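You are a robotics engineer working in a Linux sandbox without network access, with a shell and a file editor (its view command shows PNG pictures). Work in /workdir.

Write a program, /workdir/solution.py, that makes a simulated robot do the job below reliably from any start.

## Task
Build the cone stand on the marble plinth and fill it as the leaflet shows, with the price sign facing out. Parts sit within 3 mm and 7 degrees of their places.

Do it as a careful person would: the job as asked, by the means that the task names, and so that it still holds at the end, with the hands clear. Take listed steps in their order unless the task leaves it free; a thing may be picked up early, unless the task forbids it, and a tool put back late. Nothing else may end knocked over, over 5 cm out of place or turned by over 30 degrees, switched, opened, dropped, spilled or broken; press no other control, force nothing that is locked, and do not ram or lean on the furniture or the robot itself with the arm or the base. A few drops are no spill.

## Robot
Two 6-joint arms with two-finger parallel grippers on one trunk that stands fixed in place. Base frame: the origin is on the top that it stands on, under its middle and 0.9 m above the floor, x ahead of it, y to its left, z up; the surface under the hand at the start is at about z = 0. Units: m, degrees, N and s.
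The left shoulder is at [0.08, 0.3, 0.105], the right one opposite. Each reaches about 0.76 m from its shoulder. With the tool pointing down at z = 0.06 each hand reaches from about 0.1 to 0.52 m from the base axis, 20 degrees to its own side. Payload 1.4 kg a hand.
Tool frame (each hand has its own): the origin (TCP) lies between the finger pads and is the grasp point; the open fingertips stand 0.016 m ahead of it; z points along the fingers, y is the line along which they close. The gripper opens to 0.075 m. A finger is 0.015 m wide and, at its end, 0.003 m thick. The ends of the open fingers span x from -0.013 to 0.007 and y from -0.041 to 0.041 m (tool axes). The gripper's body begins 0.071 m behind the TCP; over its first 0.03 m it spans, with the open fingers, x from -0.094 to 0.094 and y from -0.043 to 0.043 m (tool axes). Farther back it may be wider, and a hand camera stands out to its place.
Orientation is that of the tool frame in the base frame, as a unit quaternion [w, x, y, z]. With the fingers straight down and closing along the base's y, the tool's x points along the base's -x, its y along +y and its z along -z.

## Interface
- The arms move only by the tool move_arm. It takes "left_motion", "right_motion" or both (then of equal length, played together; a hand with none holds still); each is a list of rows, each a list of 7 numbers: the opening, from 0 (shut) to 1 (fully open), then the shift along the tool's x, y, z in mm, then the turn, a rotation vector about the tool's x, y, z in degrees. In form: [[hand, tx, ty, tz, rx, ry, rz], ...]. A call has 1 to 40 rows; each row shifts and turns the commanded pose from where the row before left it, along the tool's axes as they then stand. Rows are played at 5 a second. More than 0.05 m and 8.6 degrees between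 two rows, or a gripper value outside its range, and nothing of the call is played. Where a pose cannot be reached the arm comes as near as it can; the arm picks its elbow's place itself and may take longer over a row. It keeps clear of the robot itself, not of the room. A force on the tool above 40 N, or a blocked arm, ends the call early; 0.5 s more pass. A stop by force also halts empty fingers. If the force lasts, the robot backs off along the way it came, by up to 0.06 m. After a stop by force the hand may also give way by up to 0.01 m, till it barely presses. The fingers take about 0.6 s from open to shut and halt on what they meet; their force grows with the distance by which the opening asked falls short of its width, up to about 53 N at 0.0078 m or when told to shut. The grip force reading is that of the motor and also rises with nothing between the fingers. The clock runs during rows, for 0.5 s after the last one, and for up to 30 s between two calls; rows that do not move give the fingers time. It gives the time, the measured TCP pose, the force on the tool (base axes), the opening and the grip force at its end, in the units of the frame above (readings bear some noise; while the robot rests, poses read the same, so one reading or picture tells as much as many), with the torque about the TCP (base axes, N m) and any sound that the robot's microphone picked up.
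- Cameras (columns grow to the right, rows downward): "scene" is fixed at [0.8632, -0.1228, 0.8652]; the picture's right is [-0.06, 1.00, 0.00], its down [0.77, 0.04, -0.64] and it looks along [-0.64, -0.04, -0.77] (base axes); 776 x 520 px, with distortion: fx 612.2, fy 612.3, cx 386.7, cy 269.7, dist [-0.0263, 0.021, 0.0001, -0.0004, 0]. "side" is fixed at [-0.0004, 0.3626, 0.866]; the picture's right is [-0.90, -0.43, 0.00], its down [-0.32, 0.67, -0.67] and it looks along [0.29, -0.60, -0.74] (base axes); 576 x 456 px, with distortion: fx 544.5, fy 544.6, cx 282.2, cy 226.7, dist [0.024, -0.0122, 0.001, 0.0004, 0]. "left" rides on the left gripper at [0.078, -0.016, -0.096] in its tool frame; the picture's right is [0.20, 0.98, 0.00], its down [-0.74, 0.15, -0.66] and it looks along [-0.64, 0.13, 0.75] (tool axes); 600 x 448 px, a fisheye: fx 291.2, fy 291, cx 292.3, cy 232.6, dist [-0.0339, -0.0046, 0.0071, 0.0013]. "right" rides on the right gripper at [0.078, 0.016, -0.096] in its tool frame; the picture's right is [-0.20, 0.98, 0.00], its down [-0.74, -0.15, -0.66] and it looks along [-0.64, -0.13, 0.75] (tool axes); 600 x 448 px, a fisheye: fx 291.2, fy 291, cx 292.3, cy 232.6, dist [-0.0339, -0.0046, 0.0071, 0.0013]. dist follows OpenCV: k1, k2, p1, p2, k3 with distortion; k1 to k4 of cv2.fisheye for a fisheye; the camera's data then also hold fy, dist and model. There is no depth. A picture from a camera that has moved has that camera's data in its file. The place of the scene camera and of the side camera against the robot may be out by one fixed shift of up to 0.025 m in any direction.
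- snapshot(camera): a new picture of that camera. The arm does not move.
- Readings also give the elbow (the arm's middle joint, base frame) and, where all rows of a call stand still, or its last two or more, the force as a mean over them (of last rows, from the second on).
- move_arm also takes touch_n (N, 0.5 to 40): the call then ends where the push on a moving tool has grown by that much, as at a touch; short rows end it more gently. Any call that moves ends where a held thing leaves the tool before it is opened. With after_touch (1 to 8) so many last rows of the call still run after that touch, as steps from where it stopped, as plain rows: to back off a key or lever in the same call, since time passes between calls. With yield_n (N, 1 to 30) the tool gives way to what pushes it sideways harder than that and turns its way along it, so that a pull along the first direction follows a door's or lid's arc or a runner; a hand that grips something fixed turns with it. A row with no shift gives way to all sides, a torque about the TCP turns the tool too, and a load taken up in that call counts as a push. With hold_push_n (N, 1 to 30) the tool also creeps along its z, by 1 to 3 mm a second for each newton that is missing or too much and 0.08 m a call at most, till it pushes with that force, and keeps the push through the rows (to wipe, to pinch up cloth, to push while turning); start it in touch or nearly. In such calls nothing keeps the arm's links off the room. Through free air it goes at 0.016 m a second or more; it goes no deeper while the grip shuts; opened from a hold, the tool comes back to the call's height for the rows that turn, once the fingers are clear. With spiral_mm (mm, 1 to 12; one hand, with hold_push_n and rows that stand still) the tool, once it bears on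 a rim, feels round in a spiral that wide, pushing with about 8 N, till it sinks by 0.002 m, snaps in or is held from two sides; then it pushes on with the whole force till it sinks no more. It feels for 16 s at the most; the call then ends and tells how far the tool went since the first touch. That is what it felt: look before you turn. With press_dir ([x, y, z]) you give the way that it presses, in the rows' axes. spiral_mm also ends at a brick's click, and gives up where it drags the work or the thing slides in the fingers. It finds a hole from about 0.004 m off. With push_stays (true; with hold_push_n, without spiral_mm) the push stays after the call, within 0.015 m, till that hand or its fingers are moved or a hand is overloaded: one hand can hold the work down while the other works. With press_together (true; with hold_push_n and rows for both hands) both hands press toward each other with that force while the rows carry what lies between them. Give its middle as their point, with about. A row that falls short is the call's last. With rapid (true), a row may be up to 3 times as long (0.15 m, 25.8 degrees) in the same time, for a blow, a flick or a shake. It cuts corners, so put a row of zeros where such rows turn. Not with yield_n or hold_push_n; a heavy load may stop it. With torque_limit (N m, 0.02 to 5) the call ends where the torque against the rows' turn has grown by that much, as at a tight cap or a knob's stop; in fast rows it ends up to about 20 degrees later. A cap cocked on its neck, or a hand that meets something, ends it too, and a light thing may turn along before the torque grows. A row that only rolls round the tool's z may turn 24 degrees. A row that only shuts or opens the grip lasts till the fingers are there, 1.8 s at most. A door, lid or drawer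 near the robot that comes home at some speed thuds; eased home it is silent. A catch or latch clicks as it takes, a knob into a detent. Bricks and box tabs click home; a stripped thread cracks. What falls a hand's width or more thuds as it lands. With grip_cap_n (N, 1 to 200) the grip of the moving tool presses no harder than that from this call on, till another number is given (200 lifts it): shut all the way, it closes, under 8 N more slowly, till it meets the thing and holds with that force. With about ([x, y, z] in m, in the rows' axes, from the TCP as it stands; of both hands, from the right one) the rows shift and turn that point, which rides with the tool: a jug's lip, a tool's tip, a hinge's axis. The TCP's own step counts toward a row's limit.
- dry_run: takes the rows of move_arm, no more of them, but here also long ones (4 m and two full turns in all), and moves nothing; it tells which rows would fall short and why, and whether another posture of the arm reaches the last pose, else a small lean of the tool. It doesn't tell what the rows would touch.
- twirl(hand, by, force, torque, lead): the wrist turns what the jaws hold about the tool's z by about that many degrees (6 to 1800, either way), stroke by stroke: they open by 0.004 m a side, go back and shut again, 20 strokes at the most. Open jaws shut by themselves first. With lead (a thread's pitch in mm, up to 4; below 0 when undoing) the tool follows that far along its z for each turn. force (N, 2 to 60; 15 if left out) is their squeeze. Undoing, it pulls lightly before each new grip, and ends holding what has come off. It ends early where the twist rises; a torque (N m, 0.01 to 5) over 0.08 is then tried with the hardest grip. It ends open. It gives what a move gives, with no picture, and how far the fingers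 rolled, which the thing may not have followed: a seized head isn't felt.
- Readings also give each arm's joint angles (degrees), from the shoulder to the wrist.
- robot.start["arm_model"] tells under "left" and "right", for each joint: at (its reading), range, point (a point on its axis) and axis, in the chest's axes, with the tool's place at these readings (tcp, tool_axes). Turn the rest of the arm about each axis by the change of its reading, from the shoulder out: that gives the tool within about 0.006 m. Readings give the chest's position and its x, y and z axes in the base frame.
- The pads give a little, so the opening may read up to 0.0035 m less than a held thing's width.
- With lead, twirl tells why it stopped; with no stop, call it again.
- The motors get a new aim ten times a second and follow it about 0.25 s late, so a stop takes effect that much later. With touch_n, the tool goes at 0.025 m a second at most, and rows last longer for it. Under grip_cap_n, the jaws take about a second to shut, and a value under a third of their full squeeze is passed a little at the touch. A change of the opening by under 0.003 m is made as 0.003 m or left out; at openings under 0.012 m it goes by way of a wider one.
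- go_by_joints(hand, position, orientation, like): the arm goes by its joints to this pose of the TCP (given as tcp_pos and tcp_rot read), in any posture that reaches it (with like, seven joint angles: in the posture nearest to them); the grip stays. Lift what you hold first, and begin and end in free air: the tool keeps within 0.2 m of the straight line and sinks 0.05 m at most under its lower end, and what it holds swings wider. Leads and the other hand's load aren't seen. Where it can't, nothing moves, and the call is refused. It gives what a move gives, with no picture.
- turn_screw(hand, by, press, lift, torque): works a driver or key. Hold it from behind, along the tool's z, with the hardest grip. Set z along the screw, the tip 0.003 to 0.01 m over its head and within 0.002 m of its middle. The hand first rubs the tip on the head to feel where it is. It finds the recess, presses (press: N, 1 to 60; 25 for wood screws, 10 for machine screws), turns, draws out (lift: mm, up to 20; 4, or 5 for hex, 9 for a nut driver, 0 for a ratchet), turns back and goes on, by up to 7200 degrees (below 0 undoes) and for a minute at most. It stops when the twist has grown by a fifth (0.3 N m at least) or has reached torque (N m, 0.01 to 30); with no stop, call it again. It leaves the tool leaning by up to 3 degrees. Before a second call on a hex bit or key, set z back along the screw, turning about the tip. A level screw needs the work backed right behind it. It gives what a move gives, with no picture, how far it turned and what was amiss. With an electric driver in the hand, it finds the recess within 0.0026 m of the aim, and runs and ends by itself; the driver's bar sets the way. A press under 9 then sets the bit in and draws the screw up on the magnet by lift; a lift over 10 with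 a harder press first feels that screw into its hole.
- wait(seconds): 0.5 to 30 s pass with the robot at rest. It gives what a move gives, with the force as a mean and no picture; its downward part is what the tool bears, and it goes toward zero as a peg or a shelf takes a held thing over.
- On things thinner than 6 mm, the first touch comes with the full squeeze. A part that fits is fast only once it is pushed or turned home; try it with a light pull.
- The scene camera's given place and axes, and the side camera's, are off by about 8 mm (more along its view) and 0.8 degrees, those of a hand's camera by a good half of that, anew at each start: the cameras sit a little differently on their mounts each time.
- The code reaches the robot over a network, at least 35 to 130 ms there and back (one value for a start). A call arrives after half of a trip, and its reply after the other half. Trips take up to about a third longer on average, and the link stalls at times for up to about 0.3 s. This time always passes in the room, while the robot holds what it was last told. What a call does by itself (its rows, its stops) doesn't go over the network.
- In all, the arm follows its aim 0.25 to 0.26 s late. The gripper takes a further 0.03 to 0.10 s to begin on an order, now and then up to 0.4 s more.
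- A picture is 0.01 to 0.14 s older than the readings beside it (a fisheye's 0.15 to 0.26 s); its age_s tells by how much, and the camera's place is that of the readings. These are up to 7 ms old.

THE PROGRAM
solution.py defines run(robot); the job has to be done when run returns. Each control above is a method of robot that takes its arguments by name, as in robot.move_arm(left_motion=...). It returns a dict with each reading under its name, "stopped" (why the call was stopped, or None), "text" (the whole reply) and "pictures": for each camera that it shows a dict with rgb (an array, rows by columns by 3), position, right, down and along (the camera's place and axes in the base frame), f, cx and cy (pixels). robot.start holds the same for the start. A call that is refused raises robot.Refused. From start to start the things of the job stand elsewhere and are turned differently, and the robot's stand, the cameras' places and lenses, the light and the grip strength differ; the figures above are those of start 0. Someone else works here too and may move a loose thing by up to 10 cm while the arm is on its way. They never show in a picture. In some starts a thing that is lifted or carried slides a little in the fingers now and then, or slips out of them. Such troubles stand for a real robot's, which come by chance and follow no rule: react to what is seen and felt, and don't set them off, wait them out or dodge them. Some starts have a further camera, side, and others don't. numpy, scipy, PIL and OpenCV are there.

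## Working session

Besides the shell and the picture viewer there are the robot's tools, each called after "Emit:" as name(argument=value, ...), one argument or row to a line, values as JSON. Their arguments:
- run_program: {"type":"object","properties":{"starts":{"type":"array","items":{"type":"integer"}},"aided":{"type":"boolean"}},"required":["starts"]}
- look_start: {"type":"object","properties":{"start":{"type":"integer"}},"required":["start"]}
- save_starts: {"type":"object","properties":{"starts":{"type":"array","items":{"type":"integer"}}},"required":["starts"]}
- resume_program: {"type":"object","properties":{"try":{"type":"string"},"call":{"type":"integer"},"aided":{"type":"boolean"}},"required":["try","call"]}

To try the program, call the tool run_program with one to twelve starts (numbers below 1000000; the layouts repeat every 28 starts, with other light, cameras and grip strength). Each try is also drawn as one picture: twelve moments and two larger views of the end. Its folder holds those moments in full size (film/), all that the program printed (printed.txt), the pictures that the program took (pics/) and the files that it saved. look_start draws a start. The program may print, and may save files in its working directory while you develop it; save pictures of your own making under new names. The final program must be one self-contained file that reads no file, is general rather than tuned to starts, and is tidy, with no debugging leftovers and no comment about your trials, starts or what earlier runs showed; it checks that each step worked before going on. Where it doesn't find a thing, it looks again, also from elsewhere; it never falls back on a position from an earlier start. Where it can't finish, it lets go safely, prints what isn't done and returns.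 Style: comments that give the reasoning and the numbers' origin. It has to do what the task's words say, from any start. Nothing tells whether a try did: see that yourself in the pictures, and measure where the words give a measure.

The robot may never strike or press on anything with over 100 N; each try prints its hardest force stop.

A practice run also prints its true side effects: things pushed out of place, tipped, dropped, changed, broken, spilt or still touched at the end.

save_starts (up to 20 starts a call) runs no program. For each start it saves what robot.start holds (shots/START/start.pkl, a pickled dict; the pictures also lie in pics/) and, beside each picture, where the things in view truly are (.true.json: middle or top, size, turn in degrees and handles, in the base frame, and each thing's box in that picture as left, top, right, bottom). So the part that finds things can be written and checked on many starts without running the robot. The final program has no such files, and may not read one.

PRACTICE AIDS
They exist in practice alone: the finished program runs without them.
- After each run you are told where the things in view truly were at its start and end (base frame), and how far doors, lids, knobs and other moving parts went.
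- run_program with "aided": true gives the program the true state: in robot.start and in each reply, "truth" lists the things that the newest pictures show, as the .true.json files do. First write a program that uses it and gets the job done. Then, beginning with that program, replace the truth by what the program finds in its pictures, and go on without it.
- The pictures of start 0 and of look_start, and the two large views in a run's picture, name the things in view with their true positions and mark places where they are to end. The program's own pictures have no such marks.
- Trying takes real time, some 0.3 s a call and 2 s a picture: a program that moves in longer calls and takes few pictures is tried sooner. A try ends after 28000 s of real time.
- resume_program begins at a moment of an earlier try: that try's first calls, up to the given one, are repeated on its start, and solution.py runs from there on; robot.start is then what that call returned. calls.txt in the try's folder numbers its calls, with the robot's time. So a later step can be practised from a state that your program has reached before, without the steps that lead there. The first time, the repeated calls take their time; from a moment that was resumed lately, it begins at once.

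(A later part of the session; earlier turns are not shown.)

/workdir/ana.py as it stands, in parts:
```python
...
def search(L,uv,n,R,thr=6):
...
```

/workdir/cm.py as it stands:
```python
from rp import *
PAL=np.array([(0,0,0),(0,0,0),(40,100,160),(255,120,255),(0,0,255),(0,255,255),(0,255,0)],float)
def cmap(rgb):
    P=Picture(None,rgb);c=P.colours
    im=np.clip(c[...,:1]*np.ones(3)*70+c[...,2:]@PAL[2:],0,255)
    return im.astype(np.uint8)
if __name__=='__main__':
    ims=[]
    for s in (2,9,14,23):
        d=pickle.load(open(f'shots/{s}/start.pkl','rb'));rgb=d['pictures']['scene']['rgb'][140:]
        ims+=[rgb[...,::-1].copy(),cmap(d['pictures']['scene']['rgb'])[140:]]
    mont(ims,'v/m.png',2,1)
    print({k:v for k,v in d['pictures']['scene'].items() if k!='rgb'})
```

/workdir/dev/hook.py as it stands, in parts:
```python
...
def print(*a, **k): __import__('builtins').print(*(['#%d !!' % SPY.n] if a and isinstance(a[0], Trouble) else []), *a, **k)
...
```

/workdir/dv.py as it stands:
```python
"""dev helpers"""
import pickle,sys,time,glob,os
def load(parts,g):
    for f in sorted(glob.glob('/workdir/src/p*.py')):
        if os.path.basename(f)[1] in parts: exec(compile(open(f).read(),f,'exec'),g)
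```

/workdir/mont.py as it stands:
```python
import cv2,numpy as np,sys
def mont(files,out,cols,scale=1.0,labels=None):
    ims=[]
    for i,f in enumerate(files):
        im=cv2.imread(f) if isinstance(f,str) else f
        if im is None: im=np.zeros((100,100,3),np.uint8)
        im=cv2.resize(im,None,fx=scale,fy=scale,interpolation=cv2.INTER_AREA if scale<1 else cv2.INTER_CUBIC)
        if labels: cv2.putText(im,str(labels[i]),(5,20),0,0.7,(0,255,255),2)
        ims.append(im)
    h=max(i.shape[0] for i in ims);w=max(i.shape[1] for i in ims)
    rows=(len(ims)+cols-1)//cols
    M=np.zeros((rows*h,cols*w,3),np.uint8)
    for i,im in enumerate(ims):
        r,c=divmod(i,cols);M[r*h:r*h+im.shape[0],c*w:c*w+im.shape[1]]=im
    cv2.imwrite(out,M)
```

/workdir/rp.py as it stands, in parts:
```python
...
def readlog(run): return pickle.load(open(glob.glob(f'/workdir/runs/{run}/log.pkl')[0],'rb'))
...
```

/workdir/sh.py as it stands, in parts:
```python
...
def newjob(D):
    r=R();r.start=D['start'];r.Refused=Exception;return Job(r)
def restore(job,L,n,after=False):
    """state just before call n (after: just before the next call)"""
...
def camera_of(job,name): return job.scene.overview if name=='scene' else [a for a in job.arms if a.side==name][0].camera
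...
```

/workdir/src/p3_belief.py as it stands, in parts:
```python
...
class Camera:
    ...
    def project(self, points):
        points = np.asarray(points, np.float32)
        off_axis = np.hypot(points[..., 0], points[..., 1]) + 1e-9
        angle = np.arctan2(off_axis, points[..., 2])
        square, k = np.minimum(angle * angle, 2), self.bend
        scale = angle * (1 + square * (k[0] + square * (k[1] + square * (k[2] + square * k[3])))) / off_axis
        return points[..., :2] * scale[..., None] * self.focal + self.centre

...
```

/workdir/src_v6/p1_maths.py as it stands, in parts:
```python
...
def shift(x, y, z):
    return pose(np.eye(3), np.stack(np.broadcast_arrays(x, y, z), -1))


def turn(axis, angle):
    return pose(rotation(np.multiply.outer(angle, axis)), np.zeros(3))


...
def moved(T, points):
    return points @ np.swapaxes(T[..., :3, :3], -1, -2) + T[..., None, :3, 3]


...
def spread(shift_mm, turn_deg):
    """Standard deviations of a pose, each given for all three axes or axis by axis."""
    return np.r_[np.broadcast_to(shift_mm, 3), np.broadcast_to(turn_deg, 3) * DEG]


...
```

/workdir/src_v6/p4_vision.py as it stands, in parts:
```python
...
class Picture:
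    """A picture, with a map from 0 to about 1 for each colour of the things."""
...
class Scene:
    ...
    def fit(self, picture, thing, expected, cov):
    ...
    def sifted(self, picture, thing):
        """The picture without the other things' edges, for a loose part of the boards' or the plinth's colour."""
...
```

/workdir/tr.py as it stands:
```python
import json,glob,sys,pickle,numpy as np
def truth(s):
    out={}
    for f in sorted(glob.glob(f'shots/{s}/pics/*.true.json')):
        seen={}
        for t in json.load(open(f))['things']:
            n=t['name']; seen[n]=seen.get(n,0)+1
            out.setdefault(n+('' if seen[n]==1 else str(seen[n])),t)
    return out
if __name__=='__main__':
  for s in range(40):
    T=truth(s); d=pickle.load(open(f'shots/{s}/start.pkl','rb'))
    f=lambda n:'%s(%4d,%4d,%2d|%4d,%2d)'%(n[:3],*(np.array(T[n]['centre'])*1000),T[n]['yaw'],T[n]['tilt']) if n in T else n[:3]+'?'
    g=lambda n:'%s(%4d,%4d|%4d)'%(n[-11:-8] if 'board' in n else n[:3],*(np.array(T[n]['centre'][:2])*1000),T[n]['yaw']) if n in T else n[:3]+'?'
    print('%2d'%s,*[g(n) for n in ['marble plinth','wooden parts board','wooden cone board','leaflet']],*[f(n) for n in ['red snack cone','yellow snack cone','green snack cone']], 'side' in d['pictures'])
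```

```bash
cd /workdir && ls runs && cat sh.py && cat t29.py && cat t37.py && cat dev/hook.py dev/m3.py dev/m5.py
```

```text
002_start1
004_start0
005_start18
006_start18
007_start18
008_start0
008_start21
008_start27
008_start5
009_start11
009_start3
010_start0
010_start5
011_start114
011_start116
011_start120
011_start125
011_start130
011_start139
012_start198
012_start200
012_start204
012_start209
012_start214
012_start217
013_start228
013_start232
013_start237
013_start242
013_start243
013_start248
014_start232
015_start253
015_start258
015_start262
015_start267
015_start271
015_start275
"""show logged pictures with the believed outlines: sh.py run n1 n2 ... (state after the picture)"""
from rp import *
import rp
from cm import cmap
class R: pass
_jobs={}
def newjob(D):
    r=R();r.start=D['start'];r.Refused=Exception;return Job(r)
def restore(job,L,n,after=False):
    """state just before call n (after: just before the next call)"""
    e=L[n-1+after];S=job.scene;names={t.name:t for t in S.things};names.update({a.side:a for a in S.arms});names[None]=None
    last=[f['r'] for f in L[:n-1+after] if 'left_tcp_pos' in f['r']]
    for a in S.arms:
        a.q=None
        if last: a.take(last[-1])
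        a.q=e['q'][a.side];a.errors=e['err'][a.side].copy();a.nudge(0);a.held=None;a.command=e['cmd'][a.side]
    S.overview.local=e['over']
    for t in S.things:
        t.misses,t.confirmed=e.get('flags',{}).get(t.name,(0,True))
        if t.name in e['things']:
            c,t.local,_=e['things'][t.name];t.carrier=names[c]
            if t.held: t.carrier.held=t
        elif t.carrier is None or t.held or t.carrier.known: t.local=t.carrier=None
    S.belief.cov=[f['cov'] for f in L[:n+after] if 'cov' in f][-1].copy()
    return e
def camera_of(job,name): return job.scene.overview if name=='scene' else [a for a in job.arms if a.side==name][0].camera
def show(job,L,n,sc=1.0,after=True):
    restore(job,L,n,after);c=L[n-1]['kw']['camera'];rgb=L[n-1]['r']['pictures'][c]['rgb']
    im=overlay(job,type('A',(),dict(camera=camera_of(job,c))),rgb,sc);cv2.putText(im,str(n),(5,20),0,.7,(0,255,255),2);return im
if __name__=='__main__':
    D=readlog(sys.argv[1]);L=D['log'];job=newjob(D);ns=[int(a) for a in sys.argv[2:] if a.isdigit()];ims=[]
    for n in ns:
        ims.append(show(job,L,n,1.1 if len(ns)<=4 else .85))
        if 'c' in sys.argv: ims.append(cv2.resize(cmap(L[n-1]['r']['pictures'][L[n-1]['kw']['camera']]['rgb']),ims[-1].shape[1::-1]))
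    mont(ims,'v/m.png',2 if len(ims)<=4 else 3)
"""detection of a dropped plate: run thing ref_n n..."""
from sh import *
run,name=sys.argv[1:3];D=readlog(run);L=D['log'];job=newjob(D);S=job.scene;t=[t for t in S.things if t.name.startswith(name)][0];ims=[]
LAST=[e['things'][t.name][2][:2,3] for e in L[:int(sys.argv[3])] if 'things' in e and t.name in e['things']][-1];print(LAST)
for n in map(int,sys.argv[4:]):
    e=L[n-1];c=e['kw']['camera'];cam=camera_of(job,c);rgb=e['r']['pictures'][c]['rgb'];P=Picture(cam,rgb);out=[]
    for k in range(5):
        restore(job,L,n,False)
        if t.known: t.lose()
        t.last_spot=LAST;t.misses,t.confirmed=0,False
        for o in S.things[:4]: S.track(P,o,False)
        t0=time.time();Q=S.sifted(P,t);t1=time.time()
        fs=[];w=S.weigh
        def weigh(*a):
            r=w(*a);fs.append(r);return r
        S.weigh=weigh;ok=S.detect(Q,t);del S.weigh
        print(n,'det',ok and t.pose[:3,3],ok and t.pose[:3,1].round(2).tolist(),['%d/%d'%(f.matched,f.expected) for s,f in fs if f],'%.1f+%.1fs'%(t1-t0,time.time()-t1))
    im=overlay(job,type('A',(),dict(camera=cam)),rgb,1.3,[t]);ims.append(im)
    if Q.claimed is not None: ims.append(cv2.resize(np.dstack([Q.claimed*255,(Q.to_crease<.5)*np.uint8(255),(Q.colours[...,t.shape.colour]*150).astype(np.uint8)]),im.shape[1::-1]))
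mont(ims,'v/m.png',2 if len(ims)<7 else 4)
"""belief vs truth of a thing: t37.py run name n..."""
from sh import *
D=readlog(sys.argv[1]);L=D['log']
for n in map(int,sys.argv[3:]):
    e=L[n];r=L[n-1]['r'];T=e['things'].get(sys.argv[2]);tt=[t for t in r.get('truth',[]) if sys.argv[2].split()[-1] in t['name']]
    print(n,'belief',T and (T[2][:3,3],np.degrees(np.arccos(T[2][2,2])).round()),'truth',[(np.array(t['centre'])*1000,t['tilt'],t['yaw']) for t in tt])


# ======== development only
import pickle, time, traceback
np.set_printoptions(precision=1, suppress=True, linewidth=200)
LOG = []
class Spy:
    def __init__(s, robot): s.r = robot; s.start = robot.start; s.Refused = robot.Refused; s.n = 0; s.truth = robot.start.get('truth'); s.job = None; s.last = robot.start
    def __getattr__(s, name):
        def call(**kw):
            e = dict(n=s.n + 1, call=name, kw=kw)
            if s.job:
                e['cmd'] = {a.side: a.command for a in s.job.arms}; e['err'] = {a.side: a.errors.copy() for a in s.job.arms}
                e['things'] = {t.name: (getattr(t.carrier, 'name', None) or getattr(t.carrier, 'side', None), t.local, t.pose) for t in s.job.scene.things if t.known}
                e['gap'] = {a.side: a.gap for a in s.job.arms}; e['q'] = {a.side: a.q for a in s.job.arms}; e['over'] = s.job.scene.overview.local; e['flags'] = {t.name: (t.misses, t.confirmed) for t in s.job.scene.things}; e['grip'] = {a.side: a.grip for a in s.job.arms}; e['done'] = [t.name for t in s.job.done]; e['slots'] = [s.job.end_slots.index(s.job.goals[u]) for u in s.job.uprights]
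                if name == 'snapshot': e['cov'] = s.job.scene.belief.cov.astype(np.float64)
            r = getattr(s.r, name)(**kw); s.n += 1
            if r.get('truth'): s.truth = r['truth']
            if 'clock' in r: s.last = r
            e['r'] = {k: v for k, v in r.items() if k != 'arm_model'}
            LOG.append(e)
            if name != 'dry_run' and name != 'snapshot':
                ex = [l for l in r['text'].split('\n') if not l.startswith(('left_', 'right_', 'chest', 'clock', 'right joints', 'left joints'))]
                if ex: print('   #%d TEXT' % s.n, ex)
            return r
        return call
def say(*a): print('#%d %.0fs' % (SPY.n, SPY.last['clock']), *a, flush=True)
_fit, _track, _detect, _look = Scene.fit, Scene.track, Scene.detect, Mover.look
def print(*a, **k): __import__('builtins').print(*(['#%d !!' % SPY.n] if a and isinstance(a[0], Trouble) else []), *a, **k)
FITS = []; NOTES = []
def fit_(s, p, t, *a):
    f = _fit(s, p, t, *a); f.thing = t; f.sur = s.belief.surprise(p.camera, t, f) if f.expected >= 12 and t.known else -1; FITS.append(f); return f
def short(t): return ''.join(w[:2] for w in t.name.split())
def track_(s, p, t, insist):
    FITS.clear(); m = t.misses; r = _track(s, p, t, insist)
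    if FITS and (insist or FITS[0].expected >= 20 and (len(FITS) > 1 or t.name == 'plinth')): NOTES.append(short(t) + ('+' if r else '-' if t.misses > m else '?') + '>'.join('%d/%d(%.0f)' % (f.matched, f.expected, f.sur) for f in FITS))
    return r
def detect_(s, p, t, *a):
    FITS.clear(); r = _detect(s, p, t, *a)
    if r: NOTES.append('DET[%s %s %s]' % (short(t), t.pose[:3, 3], max(('%d/%d' % (f.matched, f.expected) for f in FITS if f.thing is t), key=lambda x: eval('2*' + x.replace('/', '-')))))
    return r
def vec(A, B): return step_between(A, B) / spread(1, 1)
def look_(s, cam, *a):
    NOTES.clear(); r = _look(s, cam, *a)
    for arm in s.arms:
        if arm.held:
            t = arm.held; T, cov = s.scene.belief.doubt(s.plinth, t)
            if getattr(t, 'first', None) is None or t.first[0] != s.picks: t.first = (s.picks, t.local); NOTES.append('local %s' % t.local[:3, 3])
            NOTES.append('| slid %s sd %s' % (vec(inv(t.first[1]), inv(t.local)), np.sqrt(np.diag(cov)) / spread(1, 1)))
            if t in s.goals and s.offset(t, s.goals[t])[0] < 110:
                NOTES.append('at %s' % min((vec(s.goals[t].pose, t.pose @ y) for y in t.shape.symmetries), key=lambda v: norm(v[3:])))
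    say('look', cam.name[0], *NOTES); return r
Scene.fit, Scene.track, Scene.detect, Mover.look = fit_, track_, detect_, look_
Job.picks = 0
def wrap(name, before, after=None):
    f = getattr(Job, name)
    def g(s, *a, **k):
        t0 = time.process_time()
        if before: before(s, *a, **k)
        r = f(s, *a, **k)
        if after: after(s, r, time.process_time() - t0, *a, **k)
        return r
    setattr(Job, name, g)
def on_pick(s, t, st):
    s.picks += 1; G = t.shape.grasps; g = st.grasp
    say('PICK', t.name, st.arm.side, 'at', t.pose[:3, 3], 'grasp', G.tools[g][:3, 3], 'y', G.tools[g][:3, 1], 'z', G.tools[g][:3, 2], 'w', G.widths[g], 'tool z', st.tool[:3, 2], 'lift', s.lift(t))
wrap('pick', on_pick, lambda s, r, dt, t, st: say('  held gap %.1f grip %.0f' % (st.arm.gap, SPY.last[st.arm.side + '_grip_force'])))
wrap('place', lambda s, t, seat: say('PLACE', t.name, 'goal' if seat is s.goals.get(t) else 'stopover', seat.pose[:3, 3], 'release', s.held_prospect(t, seat)[2]))
wrap('plan', None, lambda s, r, dt, t, goal, *a: a and say('plan', t.name, '%.1f' % r[0], r[1].side, 'direct' if r[4] is goal else 'via', '%.0fs' % dt))
wrap('check', None, lambda s, r, dt, t: s.offset(t, s.goals[t])[0] < 40 and say('sits', t.name, r, min((vec(s.goals[t].pose, t.pose @ y) for y in t.shape.symmetries), key=lambda v: norm(v[3:]))))
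wrap('watch', lambda s, *a: say('WATCH'))
wrap('lower', None, lambda s, r, dt, arm, aim, b: say('  inserted to %.1f' % (arm.pose - aim(0))[2, 3]))
wrap('review', lambda s: say('REVIEW'))
wrap('calibrate', lambda s: say('CALIBRATE'), lambda s, r, dt: show(s))
def show(job):
    for a in job.arms: print(a.side, *[str(np.round(x, 2).tolist()) for x in (a.errors / np.r_[spread(1, 1), [DEG] * 18, spread(1, 1)]).reshape(5, 6)])
    print('  ', *['%s %s' % (short(t), t.pose[:3, 3]) for t in job.scene.things if t.known])
def run(robot):
    global SPY
    SPY = Spy(robot); t0 = time.time()
    try:
        job = Job(SPY); SPY.job = job
        try: main(job)
        except Trouble as t: print(t)
        job.finish()
    except Exception: traceback.print_exc(file=__import__('sys').stdout)
    finally:
        if SPY.job: show(SPY.job)
        print('real %.0f s, cpu %.0f s' % (time.time() - t0, time.process_time()))
        pickle.dump(dict(start=robot.start, log=LOG), open('log.pkl', 'wb'))
def main(job):
    job.build()
# recovery practice: lets go of each plate once while it is carried; the cones are left out
_play = Mover.play
DROP = {'first upright', 'shelf', 'price sign'}
def play_(s, arm, commands, rest=2, **k):
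    if arm.held and arm.held.name in DROP and len(commands) > 14:
        DROP.discard(arm.held.name); n = int(len(commands) * np.random.default_rng(int(arm.pose[0, 3] * 1000)).uniform(.12, .85))
        _play(s, arm, commands[:n], 0); t = arm.held; say('DROP', t.name, t.pose[:3, 3])
        arm.grip = 1; _play(s, arm, [], 4); arm.grip = 0
        return _play(s, arm, [], 6)
    return _play(s, arm, commands, rest, **k)
Mover.play = play_
def main(job):
    for c in job.cones: del job.goals[c]; job.done.add(c)
    job.build()
```

```bash
cd /workdir && for r in 015_start253 015_start258 015_start262 015_start267 015_start271 015_start275 013_start232 014_start232; do echo == $r; grep -n "DROP price\|DET\[prsi\|price sign slipped\|PICK price" runs/$r/printed.txt | cut -c1-230 | head -14; done
```

```text
== 015_start253
== 015_start258
164:#360 993s PICK price sign right at [ 389.1 -554.1   36.8] grasp [-0.8  0.  17.9] y [0. 1. 0.] z [ 0.3  0.  -1. ] w 6.0 tool z [-0.  -0.3 -1. ] lift 28
172:#372 1017s DROP price sign [ 280.7 -553.8   85. ]
173:#374 !! the price sign slipped out of the fingers
175:#378 1036s look r DET[prsi [ 203.7 -493.    17. ] 43/49]
180:#386 1069s PICK price sign right at [ 204.  -492.9   18.4] grasp [ 0.  13.  24.5] y [1. 0. 0.] z [ 0.  -0.9 -0.5] w 57.0 tool z [ 0.1  0.2 -1. ] lift 28
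228:#485 1243s PICK price sign right at [ 209.9 -544.4   36.8] grasp [ 0.   0.8 19.9] y [1. 0. 0.] z [ 0.  -0.3 -1. ] w 57.0 tool z [-0.  -0.3 -1. ] lift 28
251:#535 1368s look r prsi?33/80(2)>25/75(30)>11/56(99) boca?6/40(20)>0/40(0) DET[prsi [ 276.  -475.4   11.1] 69/92]
252:#537 1381s look r prsi?31/87(13)>32/67(35)>26/62(29) DET[prsi [ 279.2 -476.9   12.6] 71/94]
256:#541 1402s PICK price sign right at [ 278.1 -474.8   14. ] grasp [ 0.  14.5 20.9] y [1. 0. 0.] z [ 0.  -1.  -0.3] w 57.0 tool z [-0.2 -0.1 -1. ] lift 28
272:#585 1511s PICK price sign left at [336.1 178.1  72.2] grasp [ 1.5  0.  23.6] y [-0. -1. -0.] z [-0.5  0.  -0.9] w 5.0 tool z [ 0.1 -0.5 -0.9] lift 28
== 015_start262
== 015_start267
184:#390 1109s PICK price sign right at [ 424.1 -534.5   36.5] grasp [-3.2  0.  33.1] y [-0. -1. -0.] z [ 0.3  0.  -1. ] w 5.0 tool z [ 0.  -0.3 -1. ] lift 28
192:#404 1144s DROP price sign [303.8 -53.9 118.1]
193:#406 !! the price sign slipped out of the fingers
195:#412 1178s look r pl+72/80(2) reco?12/32(1)>13/32(12) DET[prsi [364.6 -18.1   2. ] 66/73]
199:#416 1195s PICK price sign left at [364.1 -19.2   2.2] grasp [ 0.  14.5 20.9] y [-1. -0. -0.] z [ 0.  -1.  -0.3] w 57.0 tool z [ 0.3 -0.  -1. ] lift 28
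217:#461 1305s PICK price sign right at [324.5 182.6  72. ] grasp [-2.1  0.  23.1] y [0. 1. 0.] z [ 0.7  0.  -0.7] w 6.0 tool z [ 0.7  0.2 -0.7] lift 28
231:#504 1411s look r prsi-22/83(2)>29/92(93)>40/80(4821) DET[prsi [ 242.7 -535.4   29.9] 44/44]
235:#509 1435s PICK price sign right at [ 243.2 -534.3   32.8] grasp [ 0.  0. 24.] y [0. 1. 0.] z [ 0.  0. -1.] w 6.0 tool z [-0. -0. -1.] lift 28
244:#523 !! the price sign slipped out of the fingers
256:#551 1580s look s pl+112/118(0) DET[prsi [ 355.5 -482.4   -1.3] 79/94]
262:#562 1632s PICK price sign right at [ 359.3 -481.1    3.9] grasp [ 0.  12.7 29.7] y [-1. -0. -0.] z [ 0.  -0.7 -0.7] w 57.0 tool z [ 0.1 -0.3 -0.9] lift 40
296:#635 1795s PICK price sign right at [ 281.1 -428.6   12.1] grasp [ 0.   4.5 24.8] y [1. 0. 0.] z [ 0.  -0.5 -0.9] w 57.0 tool z [-0.3 -0.4 -0.9] lift 28
301:#646 1821s PICK price sign right at [ 281.4 -429.9   13.4] grasp [ 0.  13.  24.5] y [1. 0. 0.] z [ 0.  -0.9 -0.5] w 57.0 tool z [-0.2 -0.2 -1. ] lift 28
318:#689 1922s PICK price sign left at [406.4 185.9  71.4] grasp [ 0.8  0.  17.9] y [-0. -1. -0.] z [-0.3  0.  -1. ] w 5.0 tool z [-0.  -0.3 -1. ] lift 28
== 015_start271
117:#250 711s PICK price sign right at [ 412.7 -590.2   36.7] grasp [ 0.  -1.5 19.6] y [-1. -0. -0.] z [ 0.   0.5 -0.9] w 57.0 tool z [ 0.5  0.  -0.9] lift 28
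125:#264 743s DROP price sign [ 450.3 -315.9  233.1]
127:#266 !! the price sign slipped out of the fingers
128:#268 755s look s pl+109/119(0) DET[prsi [ 432.2 -317.6   37.5] 53/54]
132:#273 775s PICK price sign right at [ 416.5 -325.    13.8] grasp [ 0.  12.7 20.7] y [-1. -0. -0.] z [ 0.  -0.7 -0.7] w 57.0 tool z [ 0.3 -0.  -1. ] lift 28
147:#306 856s PICK price sign right at [ 289.8 -445.2   13.6] grasp [ 0.  13.  24.5] y [1. 0. 0.] z [ 0.  -0.9 -0.5] w 57.0 tool z [ 0.5  0.2 -0.9] lift 28
169:#356 977s PICK price sign right at [ 220.8 -597.3   35.8] grasp [ 0.  0. 24.] y [0. 1. 0.] z [ 0.  0. -1.] w 6.0 tool z [-0.  0. -1.] lift 28
== 015_start275
== 013_start232
155:#345 1016s PICK price sign right at [ 408.8 -323.1   36.3] grasp [ 0.  0. 18.] y [0. 1. 0.] z [ 0.  0. -1.] w 6.0 tool z [-0.  0. -1.] lift 28
176:#387 1116s PICK price sign right at [ 406.8 -323.5   35.1] grasp [ 0.  0. 20.] y [1. 0. 0.] z [ 0.  0. -1.] w 57.0 tool z [ 0.  0. -1.] lift 28
185:#401 !! the price sign slipped out of the fingers
187:#406 1164s look r pl+41/42(1) DET[prsi [ 208.4 -336.8   42.7] 49/62]
== 014_start232
3:#9 1185s look r pl+73/73(1) DET[prsi [ 413.  -250.6   18.9] 49/64]
7:#14 1206s PICK price sign right at [ 409.1 -253.5   21.5] grasp [ 0.  14.5  4.1] y [1. 0. 0.] z [ 0.  -1.   0.3] w 57.0 tool z [ 0.3  0.4 -0.9] lift 28
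22:#48 1301s PICK price sign left at [236.1 139.7   2.9] grasp [ 0.  13.  24.5] y [1. 0. 0.] z [ 0.  -0.9 -0.5] w 57.0 tool z [-0.4 -0.3 -0.9] lift 28
46:#111 1450s PICK price sign right at [ 318.  -321.1   36.4] grasp [ 0.  0. 20.] y [1. 0. 0.] z [ 0.  0. -1.] w 57.0 tool z [-0.  0. -1.] lift 28
```

```bash
cd /workdir && export OMP_NUM_THREADS=1 OPENBLAS_NUM_THREADS=1 && cat > t38.py <<'E'
"""zoom on a thing in logged pictures: t38.py thing run:n ... (the last snapshot at or before n)"""
from sh import *
name=sys.argv[1];ims=[];cache={}
for a in sys.argv[2:]:
    run,n=a.split(':');n=int(n)
    if run not in cache: cache={run:readlog(run)}
    D=cache[run];L=D['log'];job=newjob(D)
    while L[n-1]['call']!='snapshot': n-=1
    restore(job,L,n,True);c=L[n-1]['kw']['camera'];cam=camera_of(job,c);rgb=L[n-1]['r']['pictures'][c]['rgb']
    t=[t for t in job.scene.things if t.name.startswith(name)][0]
    px=cam.project(moved(inv(cam.pose)@t.pose,t.shape.creases));m=px.mean(0);h=max(np.ptp(px,axis=0).max()*.9,25)
    s=200/h;M=np.array([[s,0,200-s*m[0]],[0,s,200-s*m[1]]]);im=cv2.warpAffine(np.ascontiguousarray(rgb[...,::-1]),M,(400,400),flags=cv2.INTER_CUBIC)
    for p in (px*s+M[:,2])[::2]: cv2.circle(im,tuple(np.rint(p).astype(int).tolist()),1,(255,255,0),-1)
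    cv2.putText(im,'%s:%d'%(run[-3:],n),(5,20),0,.6,(0,255,255),2);ims.append(im)
mont(ims,'v/m.png',4)
E
cat rp.py | head -40; python t38.py price 015_start258:378 015_start258:385 015_start258:540 015_start267:415 015_start267:561 015_start267:634 015_start271:272 015_start271:305
```

```text
"""offline replay of a log"""
from dv import *
load('1234567',globals())
from mont import mont
from tr import truth
np.set_printoptions(precision=1,suppress=True,linewidth=190)
def overlay(job,arm,rgb,sc=1.0,things=None):
    S=job.scene;cam=arm.camera
    im=cv2.resize(np.ascontiguousarray(rgb[...,::-1]),None,fx=sc,fy=sc,interpolation=cv2.INTER_CUBIC)
    for t in things or S.things:
        if not t.known: continue
        pick=S.visible(cam,cam.pose,t.shape,t.pose,S.solids([t]),S.robot_balls())
        if not len(pick): continue
        T=inv(cam.pose)@t.pose;P=t.shape.outline(inv(T)[:3,3],pick)[0]
        for u in cam.project(moved(T,P)): cv2.circle(im,tuple(((u+.5)*sc).astype(int).tolist()),1,(255,255,0),-1)
    return im
def readlog(run): return pickle.load(open(glob.glob(f'/workdir/runs/{run}/log.pkl')[0],'rb'))
def pics(run):
    return [(e['n'],e['kw']['camera'],e['r']['pictures'][e['kw']['camera']]['rgb']) for e in readlog(run)['log'] if e['call']=='snapshot']
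```

View /workdir/v/m.png

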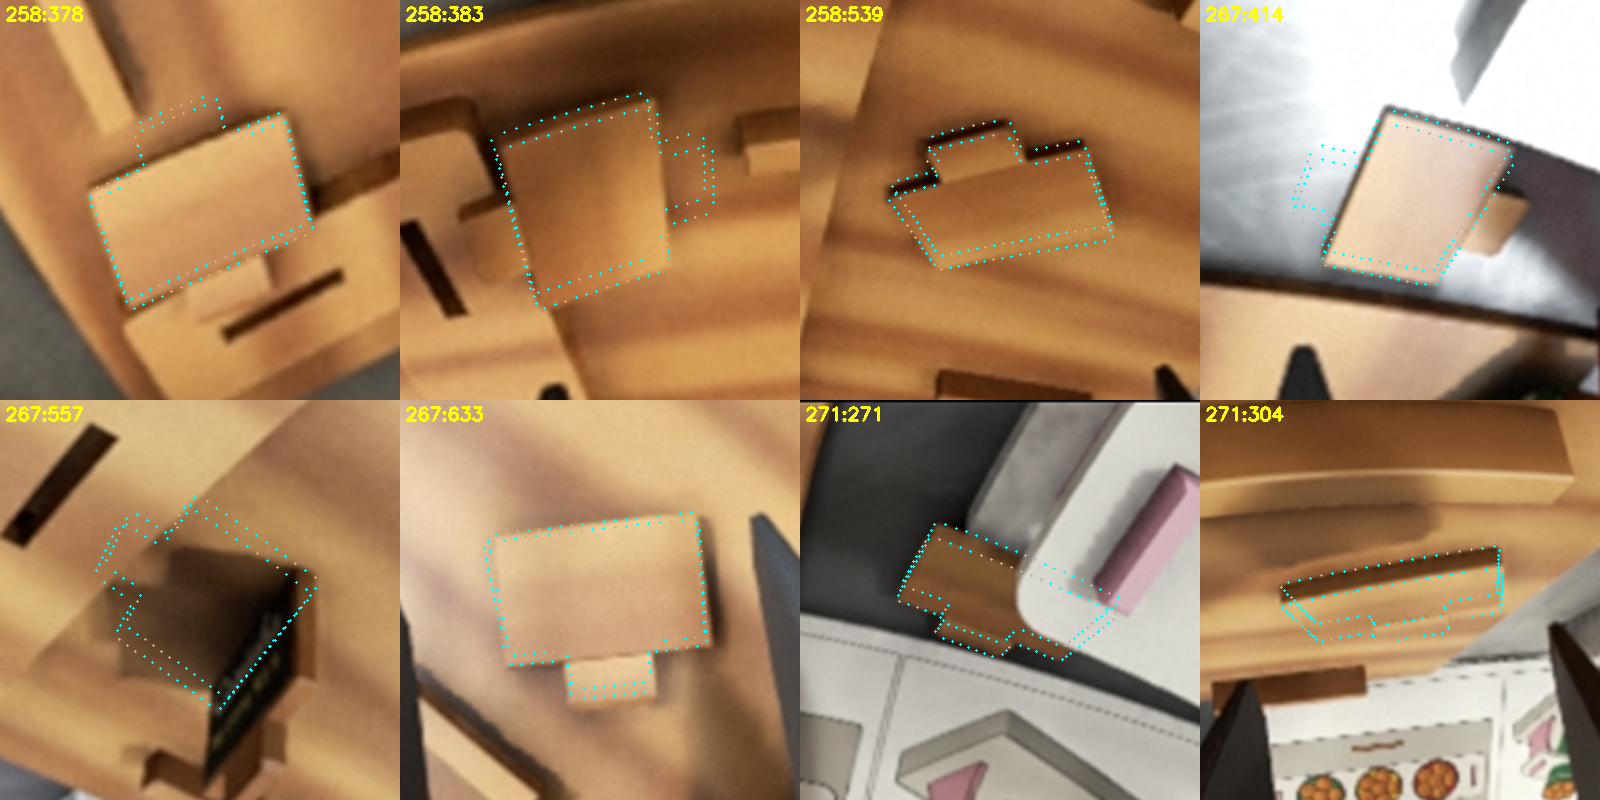

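```bash
cd /workdir && export OMP_NUM_THREADS=1 OPENBLAS_NUM_THREADS=1 && cat > t39.py <<'E'
"""score of the sign's believed pose against its upside-down twin, in all pictures in which it was the subject"""
from sh import *
import re
TW=shift(0,0,6.75)@turn(Y,np.pi)@shift(0,0,-6.75)
for run in sys.argv[1:]:
    D=readlog(run);L=D['log'];job=newjob(D);S=job.scene;t=job.sign;out=[]
    ns=[int(l.split()[0][1:]) for l in open(f'runs/{run}/printed.txt') if ' look ' in l and re.search(r'prsi\+',l)]
    for n in ns:
        if n>=len(L): continue
        restore(job,L,n,True)
        if not t.known: continue
        e=L[n-1];c=e['kw']['camera'];cam=camera_of(job,c);P=Picture(cam,e['r']['pictures'][c]['rgb'])
        if not t.carrier: P=S.sifted(P,t)
        T=inv(cam.pose)@t.pose;cov=np.diag(spread(1,1)**2)
        a=S.fit(P,t,T,cov);b=S.fit(P,t,T@TW,cov)
        tt=[x for x in e['r'].get('truth',[]) if 'sign' in x['name']]
        out.append('%d%s:%d/%d,%d/%d=%d'%(n,'h' if t.held else 's' if t.carrier else 'L',a.matched,a.expected,b.matched,b.expected,2*b.matched-b.expected-2*a.matched+a.expected))
    print(run,*out,flush=True)
E
python t39.py 015_start258 015_start267 015_start271 014_start232 & python t39.py 013_start228 013_start242 013_start243 013_start248 012_start214 012_start204; wait
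```

```text
013_start228 376s:67/89,13/90=-109 379s:36/40,21/35=-25 382s:33/38,22/37=-21 385s:34/36,19/37=-31 388h:22/24,22/22=2 393h:24/24,22/23=-3 394h:23/24,23/23=1 397h:44/49,42/45=0 401h:22/24,22/23=1 402h:37/43,36/41=0 406h:22/23,22/23=0 407h:33/37,32/37=-2 412s:42/42,25/38=-30 415s:120/122,107/132=-36
015_start258 360s:114/125,99/129=-34 363s:36/40,31/38=-8 366s:38/41,17/37=-38 368s:30/40,20/38=-18 371h:15/25,17/22=7 383L:40/64,55/74=20 386L:49/66,53/72=2 389L:42/62,71/71=49 391L:43/63,69/72=43 394L:50/70,74/80=38 400L:51/71,75/80=39 403h:57/78,72/79=29 406h:56/79,76/78=41 407h:56/79,76/78=41 411h:54/71,61/62=23 414h:59/80,77/78=38 415h:58/68,57/58=8 421h:54/60,74/78=22 422h:39/45,51/55=14 425h:59/80,77/78=38 426h:49/71,61/63=32 428h:49/72,60/62=32 432h:58/80,77/78=40 433h:59/70,59/60=10 439h:53/60,71/78=18 440h:46/48,49/58=-4 443h:59/80,77/78=38 444h:51/73,64/64=35 446h:53/71,59/61=22 449h:58/80,76/78=38 450h:55/66,58/59=13 456h:48/60,56/76=0 457h:29/43,37/51=8 460h:60/80,73/78=28 461h:48/71,59/60=33 463h:45/67,57/57=34 468h:58/80,77/78=40 469h:56/68,57/57=13 475h:54/61,71/78=17 476h:37/40,43/50=2 482s:67/71,87/89=22 485s:53/76,81/92=40 488s:55/74,88/93=47 490s:55/75,88/94=47 492s:52/75,83/94=43 495h:36/68,58/70=42 499h:26/40,39/63=3 505h:65/78,38/54=-30 539L:74/94,51/93=-45 541L:62/79,60/87=-12 544L:76/90,66/91=-21 547L:80/90,70/91=-21 549L:83/90,59/92=-50 552h:63/76,55/77=-17 556h:75/78,58/79=-35 558h:72/76,58/78=-30 566h:75/77,58/79=-36 576s:34/39,27/48=-23 579s:51/57,46/65=-18 585s:56/79,53/88=-15 588s:36/37,25/37=-22 591s:33/33,23/36=-23 593s:28/30,21/33=-17 596h:18/23,16/23=-4 599h:22/23,22/22=1 601h:22/23,20/23=-4 603h:57/57,42/55=-28 609h:21/23,21/23=0 610h:53/56,48/55=-9 617h:19/21,18/23=-4 618h:42/42,50/52=6 622s:36/37,23/36=-25 629s:92/96,78/97=-29
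013_start242 362s:109/125,96/131=-32 365s:97/106,87/116=-30 367s:93/108,84/118=-28 369s:101/110,88/115=-31 372h:89/99,64/90=-41 374h:96/99,71/92=-43 376h:93/99,69/91=-40 381h:95/98,71/94=-44 387s:77/85,66/94=-31 390s:70/108,62/114=-22 392s:106/119,91/122=-33 401s:40/99,60/102=37 404h:62/67,64/67=4 410h:64/67,66/67=4 413h:65/68,66/67=3 416h:113/117,90/100=-29 419h:60/69,59/67=0 420h:114/116,92/99=-27 424h:63/67,64/67=2 425h:96/102,87/99=-15 431s:97/112,69/108=-52 433s:113/123,107/131=-20
013_start243 610s:106/125,92/128=-31 613s:99/108,81/112=-40 616s:90/107,81/111=-22 620s:93/107,85/111=-20 623h:98/109,68/95=-46 628h:97/111,68/94=-41 631h:94/109,64/95=-46 635h:83/99,58/75=-26 639h:81/109,75/98=-1 640h:81/99,64/75=-10 646h:81/94,72/98=-22 647h:67/76,61/75=-11 653s:85/107,83/112=-9 656s:110/112,96/120=-36
015_start267 390s:92/105,79/111=-32 393s:69/91,48/89=-40 396s:64/89,34/87=-58 399s:80/90,69/89=-21 402h:25/38,23/41=-7 414L:57/86,84/88=52 416L:73/93,90/93=34 422L:61/92,91/93=59 424L:59/90,86/93=51 426L:61/91,92/93=60 432L:57/85,89/92=57 435h:36/66,68/71=59 439h:40/65,55/70=25 441h:40/66,56/70=28 444h:40/66,62/70=40 449h:42/66,58/70=28 455s:43/69,59/70=31 458s:63/83,83/93=30 461s:71/121,87/114=39 468s:22/30,22/32=-2 477s:21/26,25/28=6 480h:18/24,16/20=0 485h:16/24,18/21=7 487h:16/24,16/21=3 492h:19/24,18/21=1 501s:38/63,23/61=-28 507L:50/59,54/67=0 509L:43/54,53/63=11 512L:20/34,30/33=21 515L:19/35,29/34=21 521h:20/21,22/24=1 557L:24/39,20/46=-15 562L:24/37,13/44=-29 568L:24/37,13/42=-27 571L:23/29,11/30=-25 577L:26/29,13/29=-26 580h:25/26,14/25=-21 583h:20/29,11/29=-18 586h:20/30,11/31=-19 593h:18/26,8/25=-19 598h:20/26,5/25=-29 601h:20/26,8/25=-23 608h:23/25,9/24=-27 611h:20/26,1/25=-37 633L:51/66,34/67=-35 635L:30/61,16/62=-29 639L:76/86,64/91=-29 646L:43/89,41/94=-9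 649L:47/87,48/90=-1 652L:57/85,65/90=11 654L:58/85,46/90=-29 657L:63/85,49/90=-33 660h:56/78,49/75=-11 665h:75/76,56/76=-38 668h:75/76,57/77=-37 674h:75/77,57/77=-36 683s:46/51,35/60=-31 689s:96/107,75/99=-34 692s:39/40,18/36=-38 695s:38/40,18/37=-37 698s:40/41,25/38=-27 701h:22/26,24/24=6 704h:24/25,25/26=1 707h:25/25,24/25=-2 710h:40/45,23/30=-19 718h:24/26,25/25=3 719h:34/46,24/39=-13 725h:26/26,24/24=-2 726h:32/43,27/37=-4 732h:24/25,24/24=1 733h:29/43,29/38=5 736h:24/26,24/24=2 737h:39/45,29/33=-8 739h:39/44,28/34=-12 743h:23/25,23/25=0 744h:34/45,25/39=-12 751h:26/26,23/24=-4 752h:33/42,23/39=-17 758h:24/25,24/25=0 759h:33/43,21/38=-19 764h:22/25,23/25=2 770s:36/39,23/36=-23 776s:107/110,92/115=-35
013_start248 346s:104/110,93/115=-27 349s:32/40,27/38=-8 351s:40/42,15/37=-45 353s:37/40,23/37=-25 356h:24/25,22/22=-1 359h:24/26,24/24=2 360h:23/25,23/23=2 364h:19/25,19/23=2 370s:24/25,22/24=-3 373s:37/39,32/36=-7 375s:68/95,52/99=-36 378s:58/64,58/80=-16 380s:61/64,60/87=-25 383s:51/74,63/90=8 386h:53/57,42/65=-30 393h:51/59,34/41=-16 397h:44/58,37/40=4 404h:35/43,36/42=3 411s:99/105,80/100=-33 425s:96/105,76/103=-38
015_start271 250s:103/112,92/109=-19 253s:99/110,85/113=-31 256s:96/109,83/113=-30 259s:101/109,88/113=-30 262h:96/102,72/94=-40 271L:42/43,43/51=-6 273L:67/70,62/77=-17 304L:40/73,43/74=5 306L:78/90,58/90=-40 309L:79/92,65/90=-26 311L:78/92,63/90=-28 318L:76/90,61/90=-30 321h:65/75,55/76=-21 324h:76/77,57/77=-38 325h:76/77,57/77=-38 329h:59/59,37/38=-23 333h:74/77,55/76=-37 334h:39/45,32/32=-1 337h:74/77,56/76=-35 338h:43/43,31/31=-12 346h:58/58,55/76=-24 347h:22/23,32/32=11 353s:68/72,70/90=-14 356s:49/75,45/90=-23 359s:31/35,27/34=-7 361s:32/37,20/35=-22 365s:32/38,24/36=-14 368h:16/20,16/23=-3 371h:18/19,17/22=-5 372h:19/20,17/22=-6 376h:98/106,81/91=-19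 381h:18/21,20/23=2 382h:105/110,86/94=-22 389h:87/90,88/97=-5 395s:35/35,21/30=-23 397s:118/118,105/126=-34
012_start214 359s:114/125,101/130=-31 362s:36/40,28/38=-14 365s:39/41,15/36=-43 370s:33/39,23/36=-17 373h:24/26,21/22=-2 375h:21/25,20/23=0 376h:23/25,22/22=1 379h:23/25,22/23=0 381h:24/25,21/23=-4 384s:23/25,22/22=1 387s:26/57,24/51=2 389s:88/125,88/129=-4 392s:63/74,62/93=-21 394s:64/77,56/94=-33 397s:72/78,59/94=-42 400h:73/76,51/78=-46 402h:72/76,52/78=-42 404h:73/76,52/78=-44 412h:70/75,51/77=-40 416h:66/75,51/78=-33 419s:54/59,49/77=-28 422s:73/77,68/94=-27 424s:63/74,61/93=-23 427s:68/73,62/92=-31 430s:70/76,64/93=-29 433s:70/78,64/94=-28 436s:70/78,61/93=-33 439h:68/74,48/73=-39 540s:101/104,95/110=-18
012_start204 296s:114/124,100/130=-34 300s:29/36,26/35=-5 302s:32/37,24/36=-15 304s:34/39,22/37=-22 307h:18/22,19/24=0 309h:20/22,16/24=-10 311h:20/22,18/24=-6 314h:17/22,17/24=-2 317s:20/20,19/24=-6 320s:36/36,30/35=-11 323s:75/78,71/95=-25 327s:89/111,75/109=-26 330s:83/104,67/105=-33 333s:85/104,76/103=-17 336h:59/68,55/68=-8 339h:59/68,62/68=6 342h:111/126,88/106=-26 344h:62/69,64/68=5 345h:111/125,89/106=-25 351h:63/68,64/68=2 352h:102/125,85/105=-14 356h:64/70,64/69=1 357h:108/125,86/105=-24 360h:65/68,64/68=-2 361h:96/111,88/105=-10 366s:91/111,75/109=-30 372s:103/124,96/131=-21Traceback (most recent call last):
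  File "/workdir/t39.py", line 6, in <module>
    D=readlog(run);L=D['log'];job=newjob(D);S=job.scene;t=job.sign;out=[]
                                  ~~~~~~^^^
  File "/workdir/sh.py", line 8, in newjob
    r=R();r.start=D['start'];r.Refused=Exception;return Job(r)
                                                        ~~~^^^
  File "/workdir/src/p7_job.py", line 38, in __init__
    super().__init__(robot)
    ~~~~~~~~~~~~~~~~^^^^^^^
  File "/workdir/src/p6_move.py", line 12, in __init__
    self.robot, self.scene = robot, Scene(robot.start)
                                    ~~~~~^^^^^^^^^^^^^
  File "/workdir/src/p4_vision.py", line 188, in __init__
    self.arms = [Arm(self.belief, side, start) for side in ('right', 'left')]
                 ~~~^^^^^^^^^^^^^^^^^^^^^^^^^^
  File "/workdir/src/p3_belief.py", line 158, in __init__
    self.camera = HandCamera(self, start['pictures'][side])
                                   ~~~~~~~~~~~~~~~~~^^^^^^
KeyError: 'right'
```

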